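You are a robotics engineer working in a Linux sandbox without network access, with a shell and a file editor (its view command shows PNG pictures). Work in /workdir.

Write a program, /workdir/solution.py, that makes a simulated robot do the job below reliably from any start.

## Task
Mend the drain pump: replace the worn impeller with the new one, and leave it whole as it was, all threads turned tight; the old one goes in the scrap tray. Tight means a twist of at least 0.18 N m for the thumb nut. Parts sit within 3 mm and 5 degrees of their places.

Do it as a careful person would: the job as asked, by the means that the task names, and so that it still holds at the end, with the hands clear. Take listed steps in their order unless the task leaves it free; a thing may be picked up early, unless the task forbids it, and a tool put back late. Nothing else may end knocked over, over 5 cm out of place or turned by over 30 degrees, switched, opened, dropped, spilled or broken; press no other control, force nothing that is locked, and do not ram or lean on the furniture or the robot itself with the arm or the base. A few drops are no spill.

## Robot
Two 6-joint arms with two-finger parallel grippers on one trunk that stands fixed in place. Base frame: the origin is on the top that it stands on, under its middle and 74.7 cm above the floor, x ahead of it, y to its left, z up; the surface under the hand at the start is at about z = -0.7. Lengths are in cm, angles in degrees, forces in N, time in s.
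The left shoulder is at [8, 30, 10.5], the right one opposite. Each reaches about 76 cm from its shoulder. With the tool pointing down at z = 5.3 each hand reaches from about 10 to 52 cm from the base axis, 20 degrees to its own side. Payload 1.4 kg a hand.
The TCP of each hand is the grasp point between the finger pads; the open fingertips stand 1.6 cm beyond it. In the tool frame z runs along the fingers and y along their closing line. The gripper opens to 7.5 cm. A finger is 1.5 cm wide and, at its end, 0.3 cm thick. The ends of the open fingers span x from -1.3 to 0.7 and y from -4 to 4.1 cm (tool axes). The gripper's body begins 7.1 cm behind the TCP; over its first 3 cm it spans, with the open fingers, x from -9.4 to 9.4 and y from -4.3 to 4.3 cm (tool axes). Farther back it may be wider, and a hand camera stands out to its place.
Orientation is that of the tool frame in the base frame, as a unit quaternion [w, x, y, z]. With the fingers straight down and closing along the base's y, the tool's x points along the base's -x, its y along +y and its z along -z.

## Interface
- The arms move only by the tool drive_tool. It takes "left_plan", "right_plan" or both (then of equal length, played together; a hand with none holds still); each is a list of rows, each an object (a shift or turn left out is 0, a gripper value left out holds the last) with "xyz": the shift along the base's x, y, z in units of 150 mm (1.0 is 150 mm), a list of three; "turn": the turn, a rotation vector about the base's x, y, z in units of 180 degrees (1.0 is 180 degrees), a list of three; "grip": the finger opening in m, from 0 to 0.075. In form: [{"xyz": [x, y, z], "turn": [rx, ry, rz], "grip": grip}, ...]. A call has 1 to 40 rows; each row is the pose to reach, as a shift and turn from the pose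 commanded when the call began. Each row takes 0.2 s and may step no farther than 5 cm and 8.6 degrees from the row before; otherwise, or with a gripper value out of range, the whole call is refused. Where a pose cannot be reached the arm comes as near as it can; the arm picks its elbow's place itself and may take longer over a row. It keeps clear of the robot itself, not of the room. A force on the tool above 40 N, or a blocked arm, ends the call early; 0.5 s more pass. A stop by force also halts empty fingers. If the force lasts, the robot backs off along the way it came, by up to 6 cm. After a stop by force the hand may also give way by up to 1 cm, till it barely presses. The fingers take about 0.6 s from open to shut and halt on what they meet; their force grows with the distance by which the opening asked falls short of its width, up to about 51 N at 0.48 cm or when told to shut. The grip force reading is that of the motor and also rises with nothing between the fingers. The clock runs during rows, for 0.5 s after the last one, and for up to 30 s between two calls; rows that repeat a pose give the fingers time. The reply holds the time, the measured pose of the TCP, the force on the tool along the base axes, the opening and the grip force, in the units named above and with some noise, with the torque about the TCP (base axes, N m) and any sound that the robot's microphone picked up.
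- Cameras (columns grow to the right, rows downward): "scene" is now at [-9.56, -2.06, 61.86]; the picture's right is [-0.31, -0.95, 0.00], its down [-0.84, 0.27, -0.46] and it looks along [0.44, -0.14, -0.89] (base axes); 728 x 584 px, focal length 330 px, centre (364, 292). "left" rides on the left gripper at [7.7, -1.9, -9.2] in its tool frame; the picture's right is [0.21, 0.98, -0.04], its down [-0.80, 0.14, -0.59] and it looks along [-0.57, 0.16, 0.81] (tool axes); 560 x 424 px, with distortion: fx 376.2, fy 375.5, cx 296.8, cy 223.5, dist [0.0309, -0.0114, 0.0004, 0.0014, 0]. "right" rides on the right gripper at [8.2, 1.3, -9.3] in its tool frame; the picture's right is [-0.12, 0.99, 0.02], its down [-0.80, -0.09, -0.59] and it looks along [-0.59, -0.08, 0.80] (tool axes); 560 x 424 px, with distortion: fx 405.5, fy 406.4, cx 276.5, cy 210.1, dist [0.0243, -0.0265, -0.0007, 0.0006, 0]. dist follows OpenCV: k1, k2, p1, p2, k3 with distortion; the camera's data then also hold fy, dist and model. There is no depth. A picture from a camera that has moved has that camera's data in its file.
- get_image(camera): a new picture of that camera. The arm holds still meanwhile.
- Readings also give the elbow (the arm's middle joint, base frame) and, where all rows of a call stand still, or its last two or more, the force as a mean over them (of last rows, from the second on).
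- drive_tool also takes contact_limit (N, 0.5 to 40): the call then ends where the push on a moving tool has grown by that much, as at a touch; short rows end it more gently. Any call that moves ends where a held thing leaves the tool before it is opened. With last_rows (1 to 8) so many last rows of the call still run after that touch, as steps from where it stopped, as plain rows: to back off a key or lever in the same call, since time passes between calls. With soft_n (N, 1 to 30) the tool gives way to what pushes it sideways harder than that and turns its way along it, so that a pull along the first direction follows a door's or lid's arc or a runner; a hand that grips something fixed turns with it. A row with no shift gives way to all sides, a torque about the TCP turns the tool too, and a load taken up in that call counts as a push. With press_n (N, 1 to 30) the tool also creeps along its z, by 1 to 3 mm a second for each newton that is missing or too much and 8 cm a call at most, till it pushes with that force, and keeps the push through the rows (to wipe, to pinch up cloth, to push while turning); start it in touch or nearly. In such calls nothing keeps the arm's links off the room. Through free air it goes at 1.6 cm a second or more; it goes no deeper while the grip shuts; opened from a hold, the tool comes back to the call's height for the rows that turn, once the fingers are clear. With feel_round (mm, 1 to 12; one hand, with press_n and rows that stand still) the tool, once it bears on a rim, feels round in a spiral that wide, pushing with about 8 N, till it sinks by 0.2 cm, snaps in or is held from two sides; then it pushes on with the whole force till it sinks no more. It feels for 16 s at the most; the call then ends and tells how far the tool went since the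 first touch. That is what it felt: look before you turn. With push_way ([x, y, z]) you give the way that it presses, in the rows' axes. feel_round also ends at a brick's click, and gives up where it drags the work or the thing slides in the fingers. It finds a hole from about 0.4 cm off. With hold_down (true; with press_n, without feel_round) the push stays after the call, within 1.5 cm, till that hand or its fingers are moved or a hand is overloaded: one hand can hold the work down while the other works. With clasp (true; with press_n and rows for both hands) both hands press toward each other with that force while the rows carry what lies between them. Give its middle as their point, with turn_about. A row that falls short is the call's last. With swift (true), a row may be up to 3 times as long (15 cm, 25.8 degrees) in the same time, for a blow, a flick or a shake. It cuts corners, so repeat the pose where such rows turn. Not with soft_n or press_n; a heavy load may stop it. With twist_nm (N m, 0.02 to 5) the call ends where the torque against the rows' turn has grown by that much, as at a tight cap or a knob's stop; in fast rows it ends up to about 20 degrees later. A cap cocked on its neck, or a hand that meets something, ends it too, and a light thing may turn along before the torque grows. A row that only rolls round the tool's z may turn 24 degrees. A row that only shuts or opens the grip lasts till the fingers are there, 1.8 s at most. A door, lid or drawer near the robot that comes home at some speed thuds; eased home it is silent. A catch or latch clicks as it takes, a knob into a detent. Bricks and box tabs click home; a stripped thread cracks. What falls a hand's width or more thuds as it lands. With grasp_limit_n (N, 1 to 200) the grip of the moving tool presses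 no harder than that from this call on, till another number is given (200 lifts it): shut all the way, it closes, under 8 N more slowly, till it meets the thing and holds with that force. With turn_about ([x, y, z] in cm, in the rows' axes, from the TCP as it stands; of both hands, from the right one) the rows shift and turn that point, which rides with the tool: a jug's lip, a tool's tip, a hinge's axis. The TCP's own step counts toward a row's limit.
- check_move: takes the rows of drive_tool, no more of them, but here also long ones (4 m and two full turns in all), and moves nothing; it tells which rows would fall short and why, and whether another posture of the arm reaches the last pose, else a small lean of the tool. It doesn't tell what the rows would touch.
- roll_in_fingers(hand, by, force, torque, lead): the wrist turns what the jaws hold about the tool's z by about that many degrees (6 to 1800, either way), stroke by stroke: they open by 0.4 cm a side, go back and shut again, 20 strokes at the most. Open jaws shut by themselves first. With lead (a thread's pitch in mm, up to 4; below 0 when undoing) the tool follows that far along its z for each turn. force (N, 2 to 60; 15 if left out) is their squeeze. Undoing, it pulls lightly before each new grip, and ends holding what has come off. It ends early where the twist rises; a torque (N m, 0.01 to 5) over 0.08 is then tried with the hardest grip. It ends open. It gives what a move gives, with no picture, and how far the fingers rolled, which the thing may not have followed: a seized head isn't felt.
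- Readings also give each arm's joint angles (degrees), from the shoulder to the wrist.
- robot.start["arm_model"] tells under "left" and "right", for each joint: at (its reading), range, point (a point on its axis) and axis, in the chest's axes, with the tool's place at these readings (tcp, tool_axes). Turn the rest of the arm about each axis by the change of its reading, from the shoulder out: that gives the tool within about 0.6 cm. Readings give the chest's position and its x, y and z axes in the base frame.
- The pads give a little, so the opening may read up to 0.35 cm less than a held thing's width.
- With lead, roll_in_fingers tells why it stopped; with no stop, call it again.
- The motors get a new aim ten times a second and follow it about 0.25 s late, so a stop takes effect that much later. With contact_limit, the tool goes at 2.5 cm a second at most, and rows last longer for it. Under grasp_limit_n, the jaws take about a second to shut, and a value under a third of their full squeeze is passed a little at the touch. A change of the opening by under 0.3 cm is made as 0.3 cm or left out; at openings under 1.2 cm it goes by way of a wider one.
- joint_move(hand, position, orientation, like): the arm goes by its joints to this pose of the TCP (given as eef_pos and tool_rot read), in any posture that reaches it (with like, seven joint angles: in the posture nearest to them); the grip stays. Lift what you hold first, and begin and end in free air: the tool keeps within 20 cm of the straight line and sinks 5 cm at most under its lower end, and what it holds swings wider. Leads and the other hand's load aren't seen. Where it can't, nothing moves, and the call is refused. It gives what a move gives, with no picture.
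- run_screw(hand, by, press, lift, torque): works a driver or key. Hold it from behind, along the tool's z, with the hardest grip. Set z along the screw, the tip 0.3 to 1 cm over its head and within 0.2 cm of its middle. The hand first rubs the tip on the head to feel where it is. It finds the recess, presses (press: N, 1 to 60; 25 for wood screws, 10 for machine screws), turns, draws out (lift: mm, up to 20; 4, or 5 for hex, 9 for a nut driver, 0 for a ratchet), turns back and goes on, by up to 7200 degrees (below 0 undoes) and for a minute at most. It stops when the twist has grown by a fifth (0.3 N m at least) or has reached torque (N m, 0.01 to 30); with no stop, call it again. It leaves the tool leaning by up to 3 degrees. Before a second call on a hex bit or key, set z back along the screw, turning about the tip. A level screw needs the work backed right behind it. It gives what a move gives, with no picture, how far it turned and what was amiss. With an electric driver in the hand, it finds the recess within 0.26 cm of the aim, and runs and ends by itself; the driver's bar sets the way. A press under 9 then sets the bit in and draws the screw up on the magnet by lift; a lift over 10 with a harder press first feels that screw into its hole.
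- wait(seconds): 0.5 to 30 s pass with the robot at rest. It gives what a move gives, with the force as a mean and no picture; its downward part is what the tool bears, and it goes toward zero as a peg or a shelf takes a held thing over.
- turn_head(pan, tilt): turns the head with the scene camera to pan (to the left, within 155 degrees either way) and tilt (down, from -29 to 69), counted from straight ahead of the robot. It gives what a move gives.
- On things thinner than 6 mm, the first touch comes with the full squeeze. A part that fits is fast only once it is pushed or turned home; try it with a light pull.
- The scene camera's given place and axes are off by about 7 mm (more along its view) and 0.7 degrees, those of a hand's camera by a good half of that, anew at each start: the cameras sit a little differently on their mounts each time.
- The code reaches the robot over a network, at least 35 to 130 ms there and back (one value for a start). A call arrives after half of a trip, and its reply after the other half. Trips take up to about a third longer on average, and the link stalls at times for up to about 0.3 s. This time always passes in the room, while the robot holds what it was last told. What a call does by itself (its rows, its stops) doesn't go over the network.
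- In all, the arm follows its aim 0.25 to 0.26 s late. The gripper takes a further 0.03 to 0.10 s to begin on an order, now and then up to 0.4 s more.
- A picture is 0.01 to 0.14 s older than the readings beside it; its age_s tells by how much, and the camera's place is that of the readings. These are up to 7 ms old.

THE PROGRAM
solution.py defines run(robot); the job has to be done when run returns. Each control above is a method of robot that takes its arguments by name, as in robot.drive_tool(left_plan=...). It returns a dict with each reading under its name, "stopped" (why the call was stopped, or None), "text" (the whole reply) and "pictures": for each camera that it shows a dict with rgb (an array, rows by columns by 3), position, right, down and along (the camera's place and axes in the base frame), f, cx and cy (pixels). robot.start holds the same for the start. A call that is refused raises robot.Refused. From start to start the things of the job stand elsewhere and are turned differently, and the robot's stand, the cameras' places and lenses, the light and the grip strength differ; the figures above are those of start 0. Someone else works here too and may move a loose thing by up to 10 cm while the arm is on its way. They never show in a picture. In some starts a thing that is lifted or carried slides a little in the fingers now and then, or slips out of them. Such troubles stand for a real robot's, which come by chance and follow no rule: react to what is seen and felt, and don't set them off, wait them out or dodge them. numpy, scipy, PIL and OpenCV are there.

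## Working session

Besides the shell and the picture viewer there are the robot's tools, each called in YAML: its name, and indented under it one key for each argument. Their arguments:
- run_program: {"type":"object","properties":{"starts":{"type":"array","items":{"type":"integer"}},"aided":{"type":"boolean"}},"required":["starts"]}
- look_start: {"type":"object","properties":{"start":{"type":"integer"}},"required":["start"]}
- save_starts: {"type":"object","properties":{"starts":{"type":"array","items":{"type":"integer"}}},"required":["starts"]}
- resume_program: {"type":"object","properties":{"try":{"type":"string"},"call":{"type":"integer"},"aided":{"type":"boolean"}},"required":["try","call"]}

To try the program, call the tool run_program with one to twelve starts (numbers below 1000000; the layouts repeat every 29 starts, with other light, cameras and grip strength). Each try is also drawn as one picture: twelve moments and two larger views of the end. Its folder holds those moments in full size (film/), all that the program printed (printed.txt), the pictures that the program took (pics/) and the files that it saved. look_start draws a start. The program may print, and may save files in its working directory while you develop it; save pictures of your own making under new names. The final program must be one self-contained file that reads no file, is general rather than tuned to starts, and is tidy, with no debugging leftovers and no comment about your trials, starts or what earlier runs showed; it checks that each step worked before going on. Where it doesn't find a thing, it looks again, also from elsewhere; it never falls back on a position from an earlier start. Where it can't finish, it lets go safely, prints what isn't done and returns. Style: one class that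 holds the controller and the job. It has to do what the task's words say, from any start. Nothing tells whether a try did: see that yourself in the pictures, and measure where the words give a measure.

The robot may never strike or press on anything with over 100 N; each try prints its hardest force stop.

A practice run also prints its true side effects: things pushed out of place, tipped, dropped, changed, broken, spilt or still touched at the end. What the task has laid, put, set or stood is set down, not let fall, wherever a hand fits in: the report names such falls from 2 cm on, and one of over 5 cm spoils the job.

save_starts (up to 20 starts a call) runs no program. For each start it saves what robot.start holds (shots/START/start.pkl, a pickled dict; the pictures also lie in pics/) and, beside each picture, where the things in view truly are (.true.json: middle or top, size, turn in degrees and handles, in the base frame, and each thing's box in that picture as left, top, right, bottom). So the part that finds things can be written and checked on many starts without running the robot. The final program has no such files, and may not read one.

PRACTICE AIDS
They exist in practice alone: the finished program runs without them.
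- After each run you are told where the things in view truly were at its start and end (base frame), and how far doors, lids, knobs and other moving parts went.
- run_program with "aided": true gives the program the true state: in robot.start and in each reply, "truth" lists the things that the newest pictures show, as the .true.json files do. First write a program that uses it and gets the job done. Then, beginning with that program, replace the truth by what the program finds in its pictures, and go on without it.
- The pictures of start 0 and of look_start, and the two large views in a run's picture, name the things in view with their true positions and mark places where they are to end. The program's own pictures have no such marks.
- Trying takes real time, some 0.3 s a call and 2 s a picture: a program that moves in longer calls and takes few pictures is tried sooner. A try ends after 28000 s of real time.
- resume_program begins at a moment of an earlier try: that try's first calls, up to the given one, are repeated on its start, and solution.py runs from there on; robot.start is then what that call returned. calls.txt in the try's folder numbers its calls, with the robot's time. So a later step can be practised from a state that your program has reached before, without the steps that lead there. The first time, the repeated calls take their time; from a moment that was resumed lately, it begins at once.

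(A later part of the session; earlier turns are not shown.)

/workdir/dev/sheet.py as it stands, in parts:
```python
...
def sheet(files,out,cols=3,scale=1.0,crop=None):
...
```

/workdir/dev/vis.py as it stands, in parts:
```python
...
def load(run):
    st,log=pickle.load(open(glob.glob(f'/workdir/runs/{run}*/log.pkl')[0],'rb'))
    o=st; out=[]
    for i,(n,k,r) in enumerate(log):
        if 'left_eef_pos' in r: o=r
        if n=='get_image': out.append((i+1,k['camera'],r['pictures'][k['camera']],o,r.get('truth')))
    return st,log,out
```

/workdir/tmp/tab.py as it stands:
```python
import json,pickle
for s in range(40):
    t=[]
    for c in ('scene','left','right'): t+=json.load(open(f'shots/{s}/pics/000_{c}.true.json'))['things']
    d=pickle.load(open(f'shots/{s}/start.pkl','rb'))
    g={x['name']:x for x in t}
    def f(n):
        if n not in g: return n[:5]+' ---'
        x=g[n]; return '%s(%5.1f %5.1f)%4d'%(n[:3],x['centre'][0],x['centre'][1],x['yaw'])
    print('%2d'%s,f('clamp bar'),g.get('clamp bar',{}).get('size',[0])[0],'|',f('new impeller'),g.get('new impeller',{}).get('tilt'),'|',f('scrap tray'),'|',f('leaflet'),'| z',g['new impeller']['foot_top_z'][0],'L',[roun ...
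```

```bash
cd /workdir && cat dev/kin.py dev/base.py dev/vis.py dev/sheet.py
```

```text
import numpy as np
from scipy.spatial.transform import Rotation as Rot

def rotv(v):
    v=np.asarray(v,float); a=np.linalg.norm(v)
    if a<1e-12: return np.eye(3)
    x,y,z=v/a; K=np.array([[0,-z,y],[z,0,-x],[-y,x,0]])
    return np.eye(3)+np.sin(a)*K+(1-np.cos(a))*K@K
def logR(R): return Rot.from_matrix(R).as_rotvec()
def quatR(q): return Rot.from_quat([q[1],q[2],q[3],q[0]]).as_matrix()
DOWN=np.diag([-1.,1,-1])
def down(yaw,pitch=0.0):
    """yaw: heading (deg) that the camera looks along; pitch>0 swings fingers outward (forward)"""
    return rotv([0,0,np.radians(yaw)])@rotv([0,-np.radians(pitch),0])@DOWN
J=[0,1,3,4,5,6]
class Kin:
    def __init__(s,start,hand):
        m=start['arm_model'][hand]; c=np.array(start['chest position'])
        s.at=np.array(m['at'])[J]; s.rng=np.array(m['range'])[J]
        s.pt=np.array(m['point'])[J]+c; a=np.array(m['axis'])[J]; s.ax=a/np.linalg.norm(a,axis=1)[:,None]
        s.tcp=np.array(m['tcp'])+c
        u,_,v=np.linalg.svd(np.array(m['tool_axes']).T); s.R0=u@v
    def fk(s,q,full=False):
        R=np.eye(3); t=np.zeros(3); P=[];A=[]
        for i in range(6):
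            P.append(R@s.pt[i]+t); A.append(R@s.ax[i])
            r=rotv(s.ax[i]*np.radians(q[i]-s.at[i]))
            t=R@(s.pt[i]-r@s.pt[i])+t; R=R@r
        p=R@s.tcp+t
        return (p,R@s.R0,np.array(P),np.array(A)) if full else (p,R@s.R0)
    def ik(s,p,R,q=None):
        q=np.array(s.at if q is None else q,float)
        for it in range(60):
            p0,R0,P,A=s.fk(q,True)
            e=np.r_[p-p0,10*logR(R@R0.T)]
            if np.linalg.norm(e)<1e-3: break
            Jm=np.vstack([np.cross(A,p0-P).T,10*A.T])
            d=np.degrees(np.linalg.solve(Jm.T@Jm+0.05*np.eye(6),Jm.T@e))
            q=np.clip(q+d*min(1,20/max(abs(d).max(),1e-9)),s.rng[:,0],s.rng[:,1])
        return q,np.linalg.norm(e)
import pickle, os, time
np.set_printoptions(precision=2,suppress=True,linewidth=200)
class X:
    def __init__(s,robot):
        s.r=robot; s.o=robot.start; s.log=[]
        s.kin={h:Kin(robot.start,h) for h in ('left','right')} if 'arm_model' in robot.start else None
    def pose(s,h): return np.array(s.o[h+'_eef_pos']),quatR(s.o[h+'_tool_rot'])
    def q(s,h): return np.array(s.o[h+'_joint angles'])[J]
    def call(s,name,**k):
        o=getattr(s.r,name)(**k)
        if 'left_eef_pos' in o: s.o=o
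        s.log.append((name,k,o)); return o
    def show(s,h,tag=''):
        o=s.o; p,R=s.pose(h)
        print(len(s.log),tag,'t',o['time_s'],p,'z',np.degrees(R[:2,2]),'q',s.q(h),'F',o[h+'_ft_force'],'T',o[h+'_wrist_torque'],'gap',o[h+'_finger_gap'],o[h+'_finger_force'],o['stopped'])
    def rel(s,h,d=(0,0,0),w=(0,0,0),grip=None,step=3.0,hold=0,**k):
        d=np.array(d,float); w=np.array(w,float)
        n=int(max(1,np.ceil(np.linalg.norm(d)/step),np.ceil(np.degrees(np.linalg.norm(w))/8)))
        rows=[]
        for i in list(range(1,n+1))+[n]*hold:
            r={'xyz':(d*i/n/15).tolist(),'turn':(w*i/n/np.pi).tolist()}
            if grip is not None: r['grip']=grip/100
            rows.append(r)
        return s.call('drive_tool',**{h+'_plan':rows},**k)
    def go(s,h,p,R,n=1,**k):
        for i in range(n):
            p0,R0=s.pose(h); s.rel(h,np.array(p)-p0,logR(R@R0.T),**k); s.show(h,'go')
    def pic(s,c):
        o=s.call('get_image',camera=c); return o['pictures'][c]
    def save(s): pickle.dump((s.r.start,s.log),open('log.pkl','wb'))
    def truth(s,*names):
        for t in s.o.get('truth',[]):
            if any(n in t['name'] for n in names): print('    ',t['name'],t.get('centre'),t.get('size'),t.get('yaw'),t.get('tilt'),t.get('foot_top_z'))
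    def extra(s):
        print('    >>',[l for l in s.o['text'].split('\n') if not l.startswith(('left_','right_','chest','head','time_s','right joints','left joints'))])
    def aim(s,h,target,dist,az,el):
        """pose of hand h whose camera looks at target along heading az, el degrees down"""
        c=s.r.start['pictures'][h]; p0=np.array(s.r.start[h+'_eef_pos']); R0=quatR(s.r.start[h+'_tool_rot'])
        cp=R0.T@(c['position']-p0); al=R0.T@c['along']
        R=down(az,90-el-np.degrees(np.arctan2(-al[0],al[2]))+12)
        d=rotv([0,0,np.radians(az)])@[np.cos(np.radians(el)),0,-np.sin(np.radians(el))]
        return np.array(target)-dist*d-R@cp,R
    def roll(s,h,deg,pre=None,step=22,dz=0,**k):
        n=int(np.ceil(abs(deg)/step)); rows=[]
        if pre is not None: rows.append({'grip':pre/100})
        rows+=[{'turn':[0,0,deg*i/n/180],'xyz':[0,0,dz*i/n/15]} for i in range(1,n+1)]
        return s.call('drive_tool',**{h+'_plan':rows},**k)
import numpy as np, cv2, pickle, sys, glob
sys.path.insert(0,'/workdir/dev')
from kin import *
from sheet import sheet
np.set_printoptions(precision=3,suppress=True,linewidth=200)
def camR(c):
    u,_,v=np.linalg.svd(np.array([c['right'],c['down'],c['along']],float).T); return u@v
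def Kd(c): return np.array([[c['f'],0,c['cx']],[0,c.get('fy',c['f']),c['cy']],[0,0,1]]),np.array(c.get('dist',np.zeros(5)),float)
def proj(c,P,R=None,t=None):
    R=camR(c) if R is None else R; t=np.array(c['position']) if t is None else t
    X=(np.atleast_2d(P)-t)@R; K,d=Kd(c)
    x=X[:,0]/X[:,2]; y=X[:,1]/X[:,2]; r=x*x+y*y; g=1+d[0]*r+d[1]*r*r
    return np.c_[K[0,0]*(x*g+2*d[2]*x*y+d[3]*(r+2*x*x))+K[0,2],K[1,1]*(y*g+d[2]*(r+2*y*y)+2*d[3]*x*y)+K[1,2]]
def load(run):
    st,log=pickle.load(open(glob.glob(f'/workdir/runs/{run}*/log.pkl')[0],'rb'))
    o=st; out=[]
    for i,(n,k,r) in enumerate(log):
        if 'left_eef_pos' in r: o=r
        if n=='get_image': out.append((i+1,k['camera'],r['pictures'][k['camera']],o,r.get('truth')))
    return st,log,out
import sys
from PIL import Image, ImageDraw
def sheet(files,out,cols=3,scale=1.0,crop=None):
    ims=[Image.open(f).convert('RGB') if isinstance(f,str) else Image.fromarray(f) for f in files]
    if crop: ims=[i.crop(crop) for i in ims]
    w,h=ims[0].size; w=int(w*scale);h=int(h*scale)
    W=Image.new('RGB',(w*min(cols,len(ims)),h*((len(ims)+cols-1)//cols)))
    for i,im in enumerate(ims):
        im=im.resize((w,h),Image.LANCZOS)
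        ImageDraw.Draw(im).text((3,3),files[i].split('/')[-1] if isinstance(files[i],str) else str(i),fill=(255,255,0))
        W.paste(im,(w*(i%cols),h*(i//cols)))
    W.save(out)
if __name__=='__main__':
    sheet(sys.argv[3:],'/workdir/tmp/s.png',int(sys.argv[1]),float(sys.argv[2]))
```

```bash
cd /workdir && cat dev/eng.py; cat dev/e4.py
```

```text
import sys; sys.path.insert(0,'/workdir/dev')
from vis import *
I3=np.eye(3); AXY=np.array([[1.,0,0],[0,0,1],[0,-1,0]])  # local z -> +y
def box(x0,x1,y0,y1,z0,z1,use='all'): return ('box',I3,np.array([x0+x1,y0+y1,z0+z1])/2,np.abs([x1-x0,y1-y0,z1-z0])/2,use)
def cyl(r,z0,z1,x=0,y=0,use='bts'): return ('cyl',I3,np.array([x,y,(z0+z1)/2]),np.array([r,r,(z1-z0)/2]),use)
def ring(r,z,x=0,y=0): return ('ring',I3,np.array([x,y,z]),np.array([r,r,0]),'t')
def pipe(r,y0,y1,x,z,use='bts'): return ('cyl',AXY,np.array([x,(y0+y1)/2,z]),np.array([r,r,(y1-y0)/2]),use)
def edges(sol,eye,ref=None,step=.3):
    kind,R,c,h,use=sol; hr=h if ref is None else ref[3]; P=[];T=[];G=[]
    def add(p,t,g): P.append(p);T.append(np.broadcast_to(t,p.shape));G.extend([g]*len(p))
    def span(l): n=max(1,int(2*l/step)); return (np.arange(n)+.5)/n*2-1
    if kind=='box':
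        for a in range(3):
            b,d=[(1,2),(0,2),(0,1)][a]
            for sb in(-1,1):
                for sd in(-1,1):
                    if use=='' or use=='t' and (a==2 or sd<0): continue
                    u=span(hr[a]); p=np.zeros((len(u),3)); p[:,a]=u*h[a];p[:,b]=sb*h[b];p[:,d]=sd*h[d]; add(p,I3[a],'xyz'[a]+'-+'[sb>0]+'-+'[sd>0])
    else:
        n=max(10,int(6.28*hr[0]/step)); a=np.arange(n)*2*np.pi/n; cs,sn=np.cos(a),np.sin(a)
        for ch,z in(('b',-h[2]),('t',h[2])):
            if ch in use: add(np.c_[h[0]*cs,h[0]*sn,0*a+z],np.c_[-sn,cs,0*a],ch)
        if 's' in use:
            e=(eye-c)@R; d=np.hypot(e[0],e[1]); u=span(hr[2]*1.5)
            for sg in(-1,1):
                a=np.arctan2(e[1],e[0])+sg*np.arccos(min(1,h[0]/d)); add(np.c_[0*u+h[0]*np.cos(a),0*u+h[0]*np.sin(a),u*h[2]],I3[2],'s')
    if not P: return np.zeros((0,3)),np.zeros((0,3)),[]
    return np.vstack(P)@R.T+c,np.vstack(T)@R.T,G
def blocked(sol,P,eye,grow=-.03):
    kind,R,c,h,_=sol
    if kind=='ring': return np.zeros(len(P),bool)
    p=(P-c)@R; d=(eye-c)@R-p; h=h+grow; d=np.where(abs(d)<1e-9,1e-9,d)
    a=(-h-p)/d;b=(h-p)/d; lo=np.minimum(a,b);hi=np.maximum(a,b)
    if kind=='box': t0,t1=lo.max(1),hi.min(1)
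    else:
        A=d[:,0]**2+d[:,1]**2;B=p[:,0]*d[:,0]+p[:,1]*d[:,1];D=B*B-A*(p[:,0]**2+p[:,1]**2-h[0]**2); s=np.sqrt(np.maximum(D,0))
        t0=np.maximum((-B-s)/A,lo[:,2]);t1=np.minimum((-B+s)/A,hi[:,2])
    return np.maximum(t0,0)<np.minimum(t1,1)
def prep(rgb): return cv2.GaussianBlur(rgb.astype(np.float32),(0,0),.6)
def search(im,uv,nm,L,sig):
    s=np.arange(-L-1,L+1.01,.5); tg=np.c_[-nm[:,1],nm[:,0]]; pr=0
    for k in(-1.5,0,1.5):
        q=(uv+k*tg)[:,None]+s[None,:,None]*nm[:,None]; pr=pr+cv2.remap(im,q.astype(np.float32),None,cv2.INTER_LINEAR,borderMode=cv2.BORDER_REPLICATE)/3
    g=np.linalg.norm(pr[:,2:]-pr[:,:-2],axis=2); s=s[1:-1]
    pk=np.zeros_like(g,bool); pk[:,1:-1]=(g[:,1:-1]>=g[:,2:])&(g[:,1:-1]>g[:,:-2])
    sc=np.where(pk&(g>4),np.sqrt(g)*np.exp(-.5*(s/sig)**2),0); j=np.clip(sc.argmax(1),1,len(s)-2); i=np.arange(len(j))
    a,b,c=g[i,j-1],g[i,j],g[i,j+1]; off=s[j]+.25*(a-c)/np.minimum(a-2*b+c,-1e-6)
    ok=sc[i,j]>0
    return np.where(ok,off,0),np.where(ok,np.minimum(b/15,1),0)
def finger_mask(c,o,hand):
    p=np.array(o[hand+'_eef_pos']);R=quatR(o[hand+'_tool_rot']);g=o[hand+'_finger_gap']/2; m=np.zeros(c['rgb'].shape[:2],np.uint8)
    for sg in(-1,1):
        V=np.array([[x,sg*(g+y),z] for z,xs,ys in((1.8,(-.8,.5),(-.1,.4)),(-7,(-8,1.2),(-.1,2.6))) for x in xs for y in ys])
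        cv2.fillConvexPoly(m,cv2.convexHull(proj(c,V@R.T+p).astype(np.int32)),1)
    return cv2.dilate(m,np.ones((13,13),np.uint8))
PAR=dict(px=7.6,py0=-8.0,py1=5.8,sc=.9,scr=.35,fr=3.55,fz0=3.3,fz1=3.92,ex=6.0,ey=.9,ez0=3.3,ez1=3.9,spr=2.9,spi=2.5,spz=4.7,floor=4.0,
 st=5.127,str=.3,stz=9.2,hexr=.55,hexz=7.0,shr=.26,shz=6.9,war=.5,waz=4.1,
 kx0=.5,kx1=3.2,ky0=-5.3,ky1=-4.7,kz=4.4,kz1=5.6,kw=.35,mx=3.1,my0=-2.7,my1=2.7,mz=2.4,cx=2.3,cy=5.2,cz=2.8,
 hr=3.2,hz0=3.92,hz1=7.08,ir=1.36,iz=10.04,ii=.97,ox=1.85,oz=5.5,orr=.95,oy=-6.5,
 bx=6.5,by=2.0,bz0=7.08,bz1=7.58,lx=3.0,ly0=1.8,ly1=2.068,lz=8.37,bh=.4,bc=1.5,
 nr=1.2,nz0=8.2,nz1=9.52,nh=.3,ncr=.7,nzc=7.64, cr=.74,cz0=6.5,cz1=7.9, dr=2.165,dz0=4.12,dz1=4.35,ur=.73,uz=6.48,uh=.3)
def parts(p):
    g=type('o',(),p); M={}
    M['base']=[box(-g.px,g.px,g.py0,g.py1,-1.8,0,'t')]+[ring(g.scr,.05,sx*(g.px-g.sc),y) for sx in(-1,1) for y in(g.py0+g.sc,g.py1-g.sc)]+[
      cyl(g.fr,g.fz0,g.fz1),cyl(g.spr,g.fz1,g.spz,use='t'),box(g.kx0,g.kx1,g.ky0,g.ky1,0,g.kz),box(g.kx0,g.kx0+g.kw,g.ky0,g.ky1,g.kz-.1,g.kz1),box(g.kx1-g.kw,g.kx1,g.ky0,g.ky1,g.kz-.1,g.kz1),
      box(-g.mx,g.mx,g.my0,g.my1,0,g.mz),box(-g.cx,g.cx,2,g.cy,0,g.cz,'t')]
    for s in(-1,1): M['base']+=[box(s*3.3,s*g.ex,-g.ey,g.ey,g.ez0,g.ez1),cyl(g.hexr,g.ez1,g.hexz,s*g.st,use='s'),cyl(g.str,g.hexz,g.stz,s*g.st,use='ts')]
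    M['shaft']=[cyl(g.shr,4.7,g.shz,use='ts'),ring(g.spi,g.spz)]
    M['housing']=[cyl(g.hr,g.hz0,g.hz1),cyl(g.ir,g.hz1,g.iz,use='ts'),ring(g.ii,g.iz),pipe(g.orr,g.oy,-1,g.ox,g.oz,'bs')]
    M['bar']=[box(-g.bx,g.bx,-g.by,g.by,g.bz0,g.bz1),ring(g.bc,g.bz1)]+[box(-g.lx,g.lx,s*g.ly0,s*g.ly1,g.bz1-.1,g.lz,'t') for s in(-1,1)]+[ring(g.bh,g.bz1,s*g.st) for s in(-1,1)]
    for s in(-1,1): M['nut%d'%s]=[cyl(g.nr,g.nz0,g.nz1,s*g.st),ring(g.nh,g.nz1,s*g.st),cyl(g.ncr,g.nzc,g.nz0,s*g.st,use='')]
    M['clip']=[cyl(g.cr,g.cz0,g.cz1)]
    M['imp']=[cyl(g.dr,g.dz0,g.dz1),cyl(g.ur,g.dz1,g.uz,use='t'),ring(g.uh,g.uz)]
    return M
def solids(p,names): M=parts(p); return [s for n in names for s in M[n]]
def samples(S,eye,ref=None):
    E=[edges(s,eye,None if ref is None else ref[i]) for i,s in enumerate(S)]
    return np.vstack([e[0] for e in E]),np.vstack([e[1] for e in E]),[(i,g) for i,e in enumerate(E) for g in e[2]]
def measure(v,S,L,sig):
    """v: view with R,t in model frame"""
    P,T,G=samples(S,v['t']); ok=((P-v['t'])@v['R'][:,2])>3
    for s in S: ok&=~blocked(s,P,v['t'])
    X=(P-v['t'])@v['R']; ok&=np.hypot(X[:,0],X[:,1])<1.5*X[:,2]
    uv=proj(v['c'],P,v['R'],v['t']); tg=proj(v['c'],P+.01*T,v['R'],v['t'])-uv; tg/=np.linalg.norm(tg,axis=1)[:,None]+1e-12
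    H,W=v['m'].shape; ok&=(uv[:,0]>4)&(uv[:,1]>4)&(uv[:,0]<W-5)&(uv[:,1]<H-5); i=np.where(ok)[0]
    i=i[v['m'][uv[i,1].astype(int),uv[i,0].astype(int)]==0]
    nm=np.c_[tg[i,1],-tg[i,0]]; off,w=search(prep(v['c']['rgb']),uv[i],nm,L,sig)
    return i,P[i],uv[i]+off[:,None]*nm,nm,w,off,[G[k] for k in i]
def fit(v,S,sched=((20,12),(14,8),(10,6),(8,4),(6,3),(4,2),(3,2),(3,1.5)),pivot=(0,0,6)):
    pivot=np.array(pivot,float)
    for L,sig in sched:
        i,P,q,nm,w,off,_=measure(v,S,L,sig)
        def ap(x): r=rotv(x[3:]); return r@v['R'],r@(v['t']-pivot)+pivot+x[:3]
        def f(x): return ((proj(v['c'],P,*ap(x))-q)*nm).sum(1)
        r0=f(np.zeros(6)); Jm=np.array([(f(e*1e-4)-r0)*1e4 for e in np.eye(6)]).T; x=np.zeros(6)
        for k in range(6):
            r=r0+Jm@x; ww=w/(1+(r/(sig*(.8 if k<2 else .4)))**2)
            x=-np.linalg.solve((Jm*ww[:,None]).T@Jm+np.diag([30]*3+[3000]*3)*sig,(Jm*ww[:,None]).T@r0)
        v['R'],v['t']=ap(x)
    r=r0+Jm@x; v['score']=float((w*np.exp(-.5*r**2)).mean()); v['n']=len(r); return v['score']
def draw(v,S,k=2):
    im=cv2.resize(v['c']['rgb'],None,fx=k,fy=k,interpolation=cv2.INTER_CUBIC); i,P,q,nm,w,off,_=measure(v,S,3,1.5)
    for u,ww,o in zip(proj(v['c'],P,v['R'],v['t']),w,off): cv2.circle(im,tuple(np.round((u+.5)*k-.5).astype(int).tolist()),1,(0,255,0) if ww>0 and abs(o)<1 else (255,0,0),-1)
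    return im
def view(c,o,hand,org,yaw,s):
    Rp=rotv([0,0,np.radians(yaw)]); v=dict(c=c,o=o,m=finger_mask(c,o,hand) if hand!='scene' else np.zeros(c['rgb'].shape[:2],np.uint8),R=Rp.T@camR(c),t=Rp.T@(c['position']-np.array(org))/s); v['R0']=v['R'];v['t0']=v['t']; return v
def state(k):
    if k<18: return ['base','housing','bar','nut1','nut-1']
    if 116<k<131: return ['base','housing','bar']
    if 148<k<163: return ['base','housing']
    if 182<k<198: return ['base','shaft','imp','clip']
    if 221<k<236: return ['base','shaft','imp']
    if 259<k: return ['base','shaft']
def bundle(V,par,free,L,sig,prior={},mk=None):
    mk=mk or (lambda p,v: solids(p,v['names']))
    n=len(free); H=np.eye(n)*20; g=np.zeros(n); keep=[]; pivot=np.array([0,0,6.])
    for v in V:
        S=mk(par,v); i,P,q,nm,w,off,_=measure(v,S,L,sig)
        def ap(x,v=v): r=rotv(x[3:]); return r@v['R'],r@(v['t']-pivot)+pivot+x[:3]
        def f(x,P=P): return ((proj(v['c'],P,*ap(x))-q)*nm).sum(1)
        z=np.zeros(6); r0=f(z); Jc=np.array([(f(e*1e-4)-r0)*1e4 for e in np.eye(6)]).T
        Jx=np.array([(f(z,P+e*1e-4)-r0)*1e4 for e in np.eye(3)]).T
        E=[edges(s,v['t'])[0] for s in S]; Jp=np.zeros((len(r0),n))
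        for a,k in enumerate(free):
            S2=mk({**par,k:par[k]+1e-3},v)
            D=np.vstack([np.zeros_like(e) if (s[2]==s2[2]).all() and (s[3]==s2[3]).all() and (s[1]==s2[1]).all() else edges(s2,v['t'],s)[0]-e for e,s,s2 in zip(E,S,S2)])
            Jp[:,a]=(D[i]*Jx).sum(1)*1e3
        ww=w/(1+(r0/(sig*.5))**2)
        A=np.linalg.inv((Jc*ww[:,None]).T@Jc+np.diag([10]*3+[1000]*3)); B=(Jc*ww[:,None]).T@Jp; b=(Jc*ww[:,None]).T@r0
        H+=(Jp*ww[:,None]).T@Jp-B.T@A@B; g+=(Jp*ww[:,None]).T@r0-B.T@A@b; keep.append((v,ap,A,B,b))
    for k,(val,wt) in prior.items():
        if k in free: a=free.index(k); H[a,a]+=wt; g[a]+=wt*(par[k]-val)
    d=-np.linalg.solve(H,g)*1.3
    for v,ap,A,B,b in keep: v['R'],v['t']=ap(-A@(b*1.3+B@d))
    for k,x in zip(free,d): par[k]=float(par[k]+x)
    return abs(d).max()
import sys
def run(robot):
    sys.stdout=open('out.txt','w',buffering=1)
    x=X(robot); h='right'
    def putdown(p,yaw,z,g):
        x.go(h,[p[0],p[1],x.pose(h)[0][2]],down(yaw),1)
        x.go(h,[p[0],p[1],z+1.2],down(yaw),1); x.pic(h)
        x.rel(h,[0,0,-1.8],step=.3,contact_limit=4); x.show(h,'touch'); x.extra()
        x.rel(h,grip=g); x.pic(h)
        x.rel(h,[0,0,4]); x.pic(h)
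        x.go(h,[p[0],p[1],15],down(yaw),1)
    def views(z):
        for yaw,dx,dy in ((-40,0,0),(0,-2,0),(50,-2,-2),(90,0,-3),(130,1,-2)):
            x.go(h,[18.8+dx,-5.2+dy,z],down(yaw),1,grip=7.5); x.pic(h)
    try:
        x.go(h,[26,-22,16],down(20),1,grip=3.6)
        views(16)
        for c,spot,z in (([18.3,-10.1],[29.5,-24],1.3),([19.4,0],[22,-35],1.7)):
            x.go(h,c+[14],down(50),1,grip=3.6); x.pic(h)
            x.go(h,c+[10.7],down(50),2); x.pic(h)
            x.roll(h,-95,swift=True); x.show(h)
            for i in range(11):
                x.rel(h,grip=0,grasp_limit_n=30 if i==0 else 15)
                x.roll(h,215 if i<10 else 100,dz=0.05,swift=True,step=24); x.show(h,'roll'); x.truth('nut')
                if i<10: x.roll(h,-215,pre=3.4,swift=True,step=24)
            x.pic(h)
            x.rel(h,[0,0,1.8],step=.5); x.show(h,'pull'); x.truth('nut'); x.pic(h)
            x.rel(h,[0,0,1.5],step=.5); x.show(h,'pull'); x.truth('nut'); x.pic(h)
            putdown(spot,0,z,3.6); x.truth('nut')
        views(15)
        x.go(h,[18.8,-5.2,14],down(83),1,grip=5.6); x.pic(h)
        x.go(h,[18.8,-5.2,10.1],down(83),2); x.pic(h)
        x.rel(h,grip=0,grasp_limit_n=30); x.show(h,'bar'); x.pic(h)
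        for i in range(3):
            x.rel(h,[0,0,1.5],step=.5); x.show(h,'pull'); x.truth('bar'); x.pic(h)
        putdown([19,-19],-7,1.3,5.6); x.truth('bar')
        views(15)
        x.go(h,[18.8,-5.2,14],down(40),1,grip=4); x.pic(h)
        x.go(h,[18.8,-5.2,10.3],down(40),2); x.pic(h)
        x.rel(h,grip=0,grasp_limit_n=40); x.show(h,'housing'); x.pic(h)
        for i in range(4):
            x.rel(h,[0,0,1.5],step=.5); x.show(h,'pull'); x.extra(); x.truth('hous'); x.pic(h)
        putdown([8,-15],40,4.6,4); x.truth('hous')
        views(14); x.truth('clip','imp'); x.pic('scene')
        x.go(h,[18.8,-5.2,12],down(0),1,grip=3); x.pic(h)
        x.go(h,[18.8,-5.2,9.4],down(0),2); x.pic(h)
        x.rel(h,grip=0,grasp_limit_n=200); x.show(h,'clip'); x.pic(h)
        for i in range(6):
            x.rel(h,[0,0,.8],step=.3); x.show(h,'pull'); x.extra(); x.truth('clip','worn'); x.pic(h)
        putdown([29,-29],0,1.2,3); x.truth('clip')
        views(14)
        x.go(h,[18.8,-5.2,12],down(0),1,grip=3); x.pic(h)
        x.go(h,[18.8,-5.2,8.5],down(0),2); x.pic(h)
        x.rel(h,grip=0,grasp_limit_n=200); x.show(h,'worn'); x.pic(h)
        for i in range(6):
            x.rel(h,[0,0,1],step=.3); x.show(h,'pull'); x.extra(); x.truth('clip','worn'); x.pic(h)
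        putdown([22,-30],0,2.8,3); x.truth('worn')
        views(14); x.pic('scene')
    finally: x.save()
```

View /workdir/start0/pics/000_scene.png

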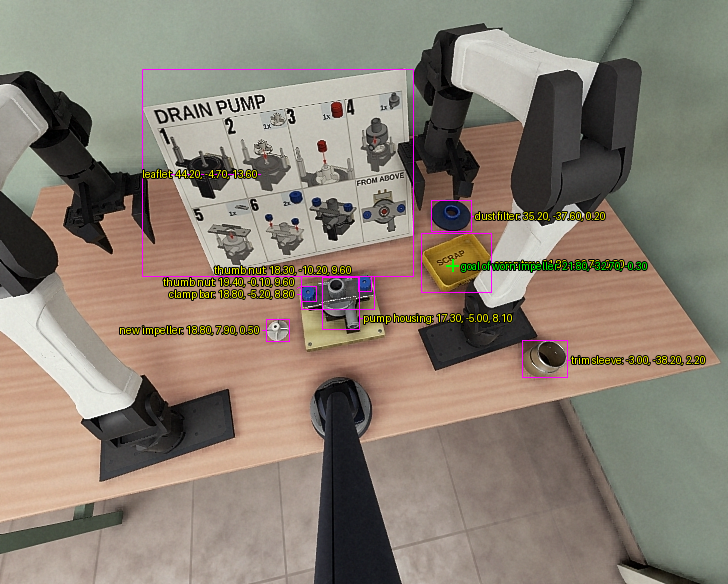

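```bash
cd /workdir && python tmp/tab.py; ls runs/008_start29/pics | head -5; ls runs/008_start29/pics/*.png | wc -l; python dev/sheet.py 4 0.7 $(ls runs/008_start29/pics/*right.png | awk 'NR%7==1' | head -16)
```

```text
 0 cla( 18.8  -5.2) -97 12.9 | new( 18.8   7.9)-106 0 | scr( 21.8 -32.7) -82 | lea( 44.2  -4.7) -94 | z -0.7 L [40, 30, 11] R [30, -30, 13] 0
 1 cla( 21.2 -14.1) -85 12.4 | new( 10.9  -2.1) 164 0 | scr( 29.0 -37.8) -91 | lea( 48.1  -3.7) -97 | z -0.9 L [40, 30, 12] R [30, -30, 13] 0
 2 cla( 14.5  -8.7) -86 13.8 | new(  0.8   9.5)-104 0 | scr( 21.8 -36.3) -90 | lea( 39.0  -3.5)-101 | z 0.0 L [39, 30, 13] R [39, -30, 13] 0
 3 cla( 19.0  14.7) -88 13.6 | new( 22.5  37.2)-124 0 | scr( 25.6 -10.6) -83 | lea( 48.6  17.3) -88 | z -0.7 L [30, 30, 13] R [40, -30, 12] 0
 4 cla( 19.0 -10.4) -83 12.6 | new( 17.3   5.3)-124 0 | scr( 27.9 -37.5) -79 | lea( 41.1   1.1)-100 | z -0.3 L [40, 30, 12] R [40, -30, 12] 0
 5 cla( 28.8 -34.7) -49 12.4 | new( 30.3 -21.8)-130 0 | scr( 39.5 -45.2)  38 | lea( 47.1  -9.8) -37 | z -0.6 L [30, 24, 13] R [40, -30, 12] 0
 6 cla( 20.6 -10.8) -79 12.4 | new(  9.0 -11.3)-160 0 | scr( 30.9 -37.9) -76 | lea( 38.8  -1.2) -64 | z -0.7 L [40, 30, 11] R [40, -30, 12] 0
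 7 cla( 17.0   9.9) -98 12.4 | new( 26.9  20.0) 129 0 | scr( 19.0 -15.2) -92 | lea( 46.5  15.9) -96 | z -0.8 L [30, 30, 13] R [40, -30, 12] 0
 8 cla( 18.2 -14.7) -89 13.5 | new(  8.7   0.0)  -6 0 | scr( 25.1 -41.6)-103 | lea( 38.1  -9.4) -88 | z -0.9 L [40, 30, 12] R [29, -37, 13] 0
 9 cla( 15.0 -13.8) -96 13.8 | new( 11.1   1.5)  67 0 | scr( 17.7 -42.2) -93 | lea( 43.2  -7.2)-114 | z -0.3 L [40, 30, 12] R [40, -30, 13] 0
10 cla( 22.9 -34.1) -84 12.9 | new( 30.7 -15.9)-102 0 | scr( 31.5 -58.4) -90 | leafl --- | z -0.4 L [40, 30, 12] R [19, -63, 12] 0
11 cla( 21.2  11.7)-101 13.0 | new( 36.9  15.4) -58 0 | scr( 22.5 -14.0) -97 | lea( 52.8   7.8)-100 | z -0.5 L [40, 30, 13] R [40, -30, 12] 0
12 cla( 21.6 -12.3) -76 12.2 | new( 11.8 -19.3) 136 0 | scr( 33.5 -35.7) -75 | lea( 41.6  -0.5) -71 | z -0.4 L [40, 30, 12] R [40, -30, 12] 0
13 cla( 19.9  -9.2) -80 12.2 | new( 15.1 -22.6)  55 0 | scr( 30.6 -35.8) -72 | lea( 44.4   1.5) -61 | z -0.4 L [40, 30, 12] R [39, -30, 12] 0
14 cla( 19.2  17.1) -93 13.8 | new( 13.8   6.3) 113 0 | scr( 23.1 -12.2) -84 | lea( 48.5  24.0)-110 | z -0.7 L [40, 30, 13] R [39, -30, 13] 0
15 cla( 14.5  16.9) -91 12.2 | new( 13.9   5.3) -96 0 | scr( 19.6 -11.5) -95 | lea( 42.6  24.4) -96 | z -0.4 L [30, 30, 13] R [40, -30, 13] 0
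16 cla( 20.4 -21.8) -84 13.9 | new( 25.7 -35.9) -29 0 | scr( 29.2 -48.7) -71 | lea( 49.4 -20.5) -88 | z -0.4 L [40, 30, 12] R [40, -30, 13] 0
17 cla( 17.9 -16.3) -98 13.8 | new( 17.0  -0.3) 153 0 | scr( 19.8 -44.7)-101 | lea( 45.5 -22.7) -86 | z -0.8 L [40, 30, 12] R [30, -30, 13] 0
18 cla( 18.7  12.1) -91 12.2 | new( 27.0  35.5)  65 0 | scr( 24.3 -13.5) -86 | lea( 49.7  15.1)-107 | z -0.2 L [40, 30, 11] R [40, -30, 12] 0
19 cla( 21.2  -9.9) -81 13.3 | new( 19.1   5.3)   3 0 | scr( 31.8 -34.1) -91 | lea( 39.4   0.7) -73 | z 0.0 L [40, 30, 12] R [40, -30, 12] 0
20 cla( 19.2  18.7) -91 13.1 | new( 24.4  37.2) 120 0 | scr( 25.5  -7.1) -94 | lea( 48.3  24.7)-103 | z -0.8 L [30, 30, 14] R [40, -30, 12] 0
21 cla( 15.8 -10.6) -91 13.3 | new( 16.9   3.0)  23 0 | scr( 20.8 -36.0) -95 | lea( 40.7 -13.2) -81 | z -1.0 L [40, 30, 11] R [30, -30, 13] 0
22 cla( 18.0 -17.3) -95 13.7 | new( 23.4   4.5) -60 0 | scr( 21.8 -44.3)-110 | lea( 43.7 -14.0)-110 | z -0.6 L [39, 30, 12] R [24, -46, 13] 0
23 cla( 19.1 -17.7) -94 12.4 | new( 15.1   0.6) -61 0 | scr( 22.3 -46.4) -92 | lea( 44.0 -21.0) -98 | z -0.2 L [40, 30, 13] R [30, -30, 13] 0
24 cla( 18.9  13.4)-104 12.9 | new( 14.2   0.2)  44 0 | scr( 18.0 -14.5) -92 | lea( 46.5   5.0)-121 | z -0.4 L [40, 30, 12] R [40, -30, 12] 0
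25 cla( 17.7  -6.6) -85 13.1 | new( 26.2   7.8) 136 0 | scr( 26.9 -32.8) -79 | lea( 45.6   7.6) -81 | z -0.3 L [30, 30, 13] R [39, -30, 13] 0
26 cla( 15.0   9.6) -88 12.7 | new( 26.3  17.8) -98 0 | scr( 22.2 -16.9) -95 | lea( 41.8  17.9) -87 | z -0.5 L [30, 30, 14] R [40, -30, 12] 0
27 cla( 17.0  15.6) -95 13.8 | new( 23.9  30.3) 153 0 | scr( 20.5 -12.4) -88 | lea( 41.6  22.6) -97 | z -0.5 L [30, 30, 13] R [40, -30, 12] 0
28 cla( 15.0  -6.2) -82 12.6 | new( 10.6  12.7)  33 0 | scr( 24.4 -30.8) -70 | lea( 39.9   0.7) -91 | z -0.3 L [40, 30, 12] R [40, -30, 13] 0
29 cla( 18.8  -5.2) -97 12.9 | new( 18.8   7.9)-106 0 | scr( 21.8 -32.7) -82 | lea( 44.2  -4.7) -94 | z -0.7 L [40, 30, 11] R [30, -30, 13] 0
30 cla( 21.2 -14.1) -85 12.4 | new( 10.9  -2.1) 164 0 | scr( 29.0 -37.8) -91 | lea( 48.1  -3.7) -97 | z -0.9 L [40, 30, 12] R [30, -30, 13] 0
31 cla( 14.5  -8.7) -86 13.8 | new(  0.8   9.5)-104 0 | scr( 21.8 -36.3) -90 | lea( 39.0  -3.5)-101 | z 0.0 L [39, 30, 12] R [39, -30, 13] 0
32 cla( 19.0  14.7) -88 13.6 | new( 22.5  37.2)-124 0 | scr( 25.6 -10.6) -83 | lea( 48.6  17.3) -88 | z -0.7 L [30, 30, 13] R [40, -30, 12] 0
33 cla( 19.0 -10.4) -83 12.6 | new( 17.3   5.3)-124 0 | scr( 27.9 -37.5) -79 | lea( 41.1   1.1)-100 | z -0.3 L [40, 30, 12] R [40, -30, 12] 0
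34 cla( 28.8 -34.7) -49 12.4 | new( 30.3 -21.8)-130 0 | scr( 39.5 -45.2)  38 | lea( 47.1  -9.8) -37 | z -0.6 L [30, 24, 13] R [40, -30, 12] 0
35 cla( 20.6 -10.8) -79 12.4 | new(  9.0 -11.3)-160 0 | scr( 30.9 -37.9) -76 | lea( 38.8  -1.2) -64 | z -0.7 L [40, 30, 11] R [40, -30, 12] 0
36 cla( 17.0   9.9) -98 12.4 | new( 26.9  20.0) 129 0 | scr( 19.0 -15.2) -92 | lea( 46.5  15.9) -96 | z -0.8 L [30, 30, 13] R [40, -30, 12] 0
37 cla( 18.2 -14.7) -89 13.5 | new(  8.7   0.0)  -6 0 | scr( 25.1 -41.6)-103 | lea( 38.1  -9.4) -88 | z -0.9 L [40, 30, 12] R [29, -37, 13] 0
38 cla( 15.0 -13.8) -96 13.8 | new( 11.1   1.5)  67 0 | scr( 17.7 -42.2) -93 | lea( 43.2  -7.2)-114 | z -0.3 L [40, 30, 12] R [40, -30, 13] 0
39 cla( 22.9 -34.1) -84 12.9 | new( 30.7 -15.9)-102 0 | scr( 31.5 -58.4) -90 | leafl --- | z -0.4 L [40, 30, 12] R [19, -63, 12] 0
000_left.json
000_left.png
000_right.json
000_right.png
000_scene.json
94
```

View /workdir/tmp/s.png

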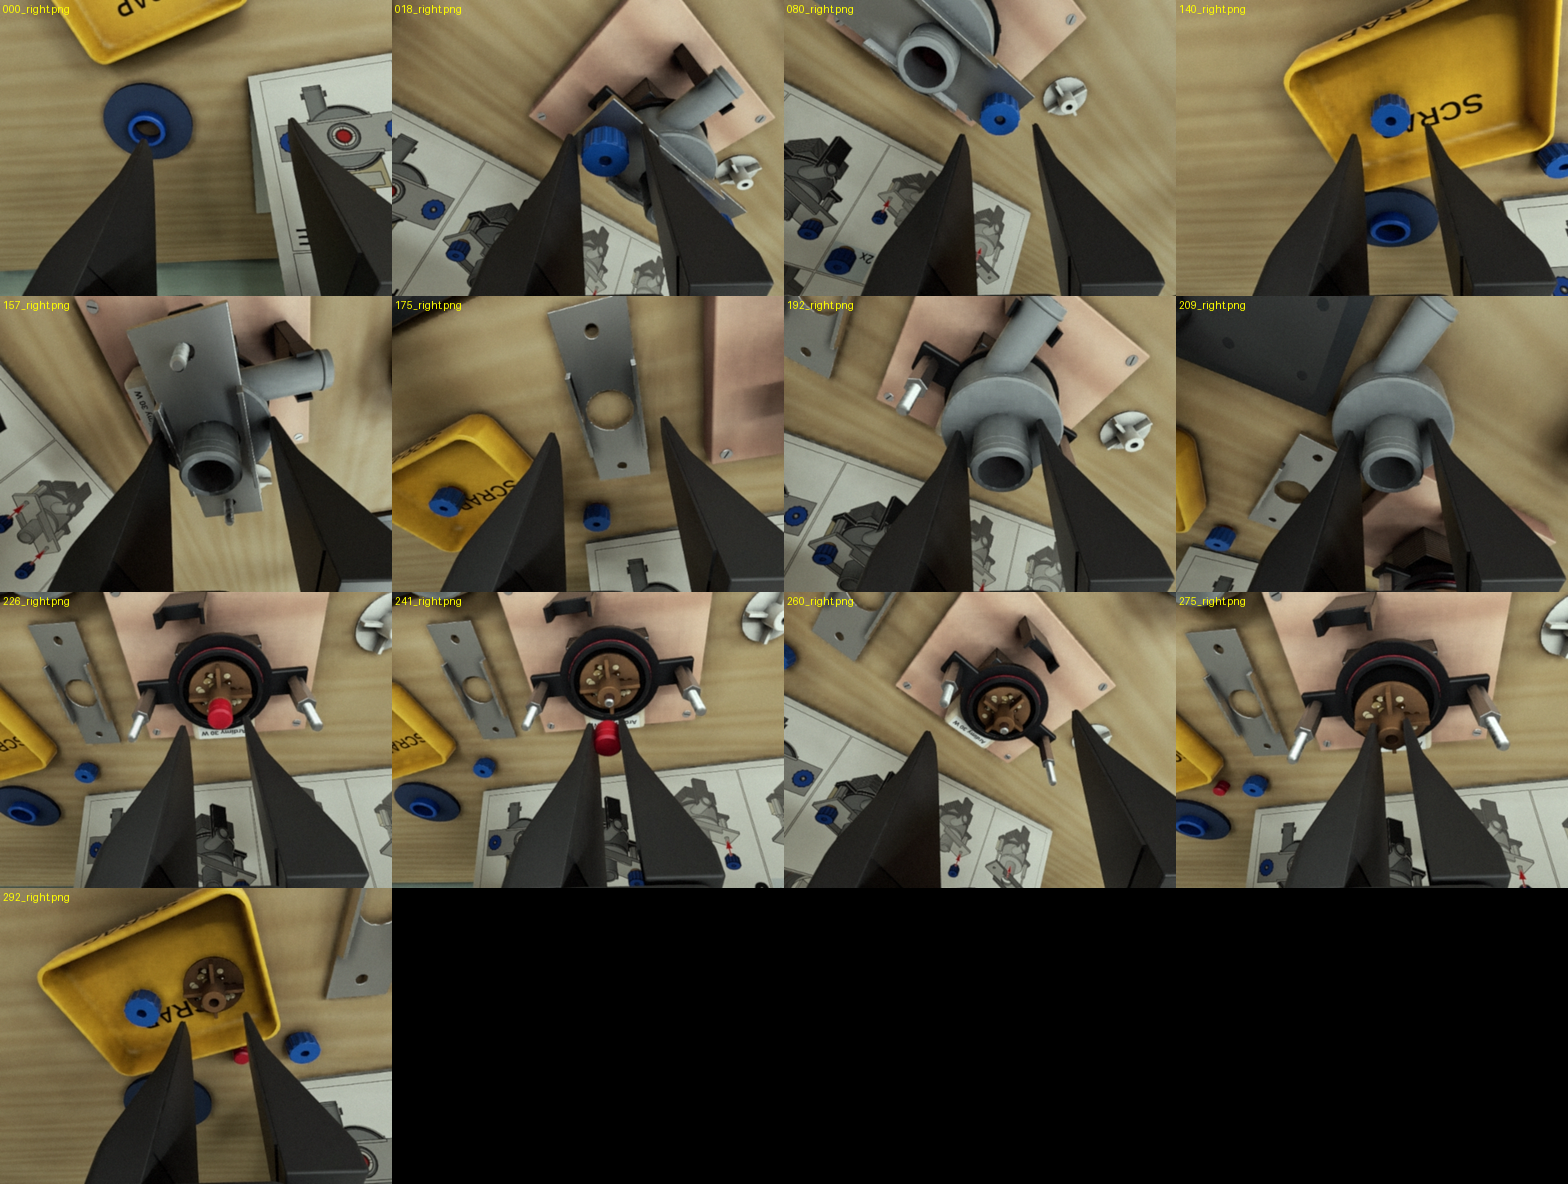

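```bash
cd /workdir && cat tmp/t.py; cat > tmp/t.py <<'E'
import sys; sys.path.insert(0,'dev')
from vis import *
st,log,pics=load('003')
ims=[]
for k,cam,c,o,t in pics:
    print(k,cam,o['right_finger_gap'],o['right_eef_pos'])
    if k in (15,18,20,22): ims.append((255*(c['rgb']/255.)**.5).astype(np.uint8))
sheet(ims,'tmp/s.png',2,1.5)
E
python tmp/t.py
```

```text
import sys; sys.path.insert(0,'/workdir/dev')
from eng import *
ims=[]
for s,h in ((0,'left'),(1,'right'),(4,'left'),(10,'left')):
    d=pickle.load(open(f'shots/{s}/start.pkl','rb')); im=d['pictures'][h]['rgb'][130:]
    ims.append((255*(im/255)**.55).astype(np.uint8))
st,log,pics=load('008_start29'); d={p[0]:p[2]['rgb'] for p in pics}
ims.append((255*(d[211][130:]/255)**.55).astype(np.uint8))
st,log,pics=load('003'); d={p[0]:p[2]['rgb'] for p in pics}
ims.append((255*(d[20][130:]/255)**.55).astype(np.uint8))
sheet(ims,'tmp/s.png',2,1.7)
st,log,pics=load('004'); d=[p[2]['rgb'] for p in pics if p[1]=='left']
sheet([(255*(d[k][130:,20:420]/255)**.5).astype(np.uint8) for k in (0,6)],'tmp/a.png',2,2)
5 right 7.5 [20.95, -11.94, 17.03]
9 right 7.5 [18.79, -5.14, 16.04]
12 right 7.5 [18.91, -5.22, 15.97]
15 right 7.5 [18.73, -5.3, 14.01]
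16 scene 7.5 [18.73, -5.3, 14.01]
18 right 5.0 [18.73, -5.31, 14.01]
20 right 2.5 [18.73, -5.31, 14.0]
22 right 0.0 [18.79, -5.3, 14.04]
26 right 7.5 [18.27, -10.38, 14.01]
28 right 7.5 [19.96, -10.28, 19.73]
30 right 7.5 [29.98, -10.23, 22.18]
32 right 7.5 [30.02, -3.36, 21.99]
34 right 7.5 [26.2, 3.16, 14.36]
```

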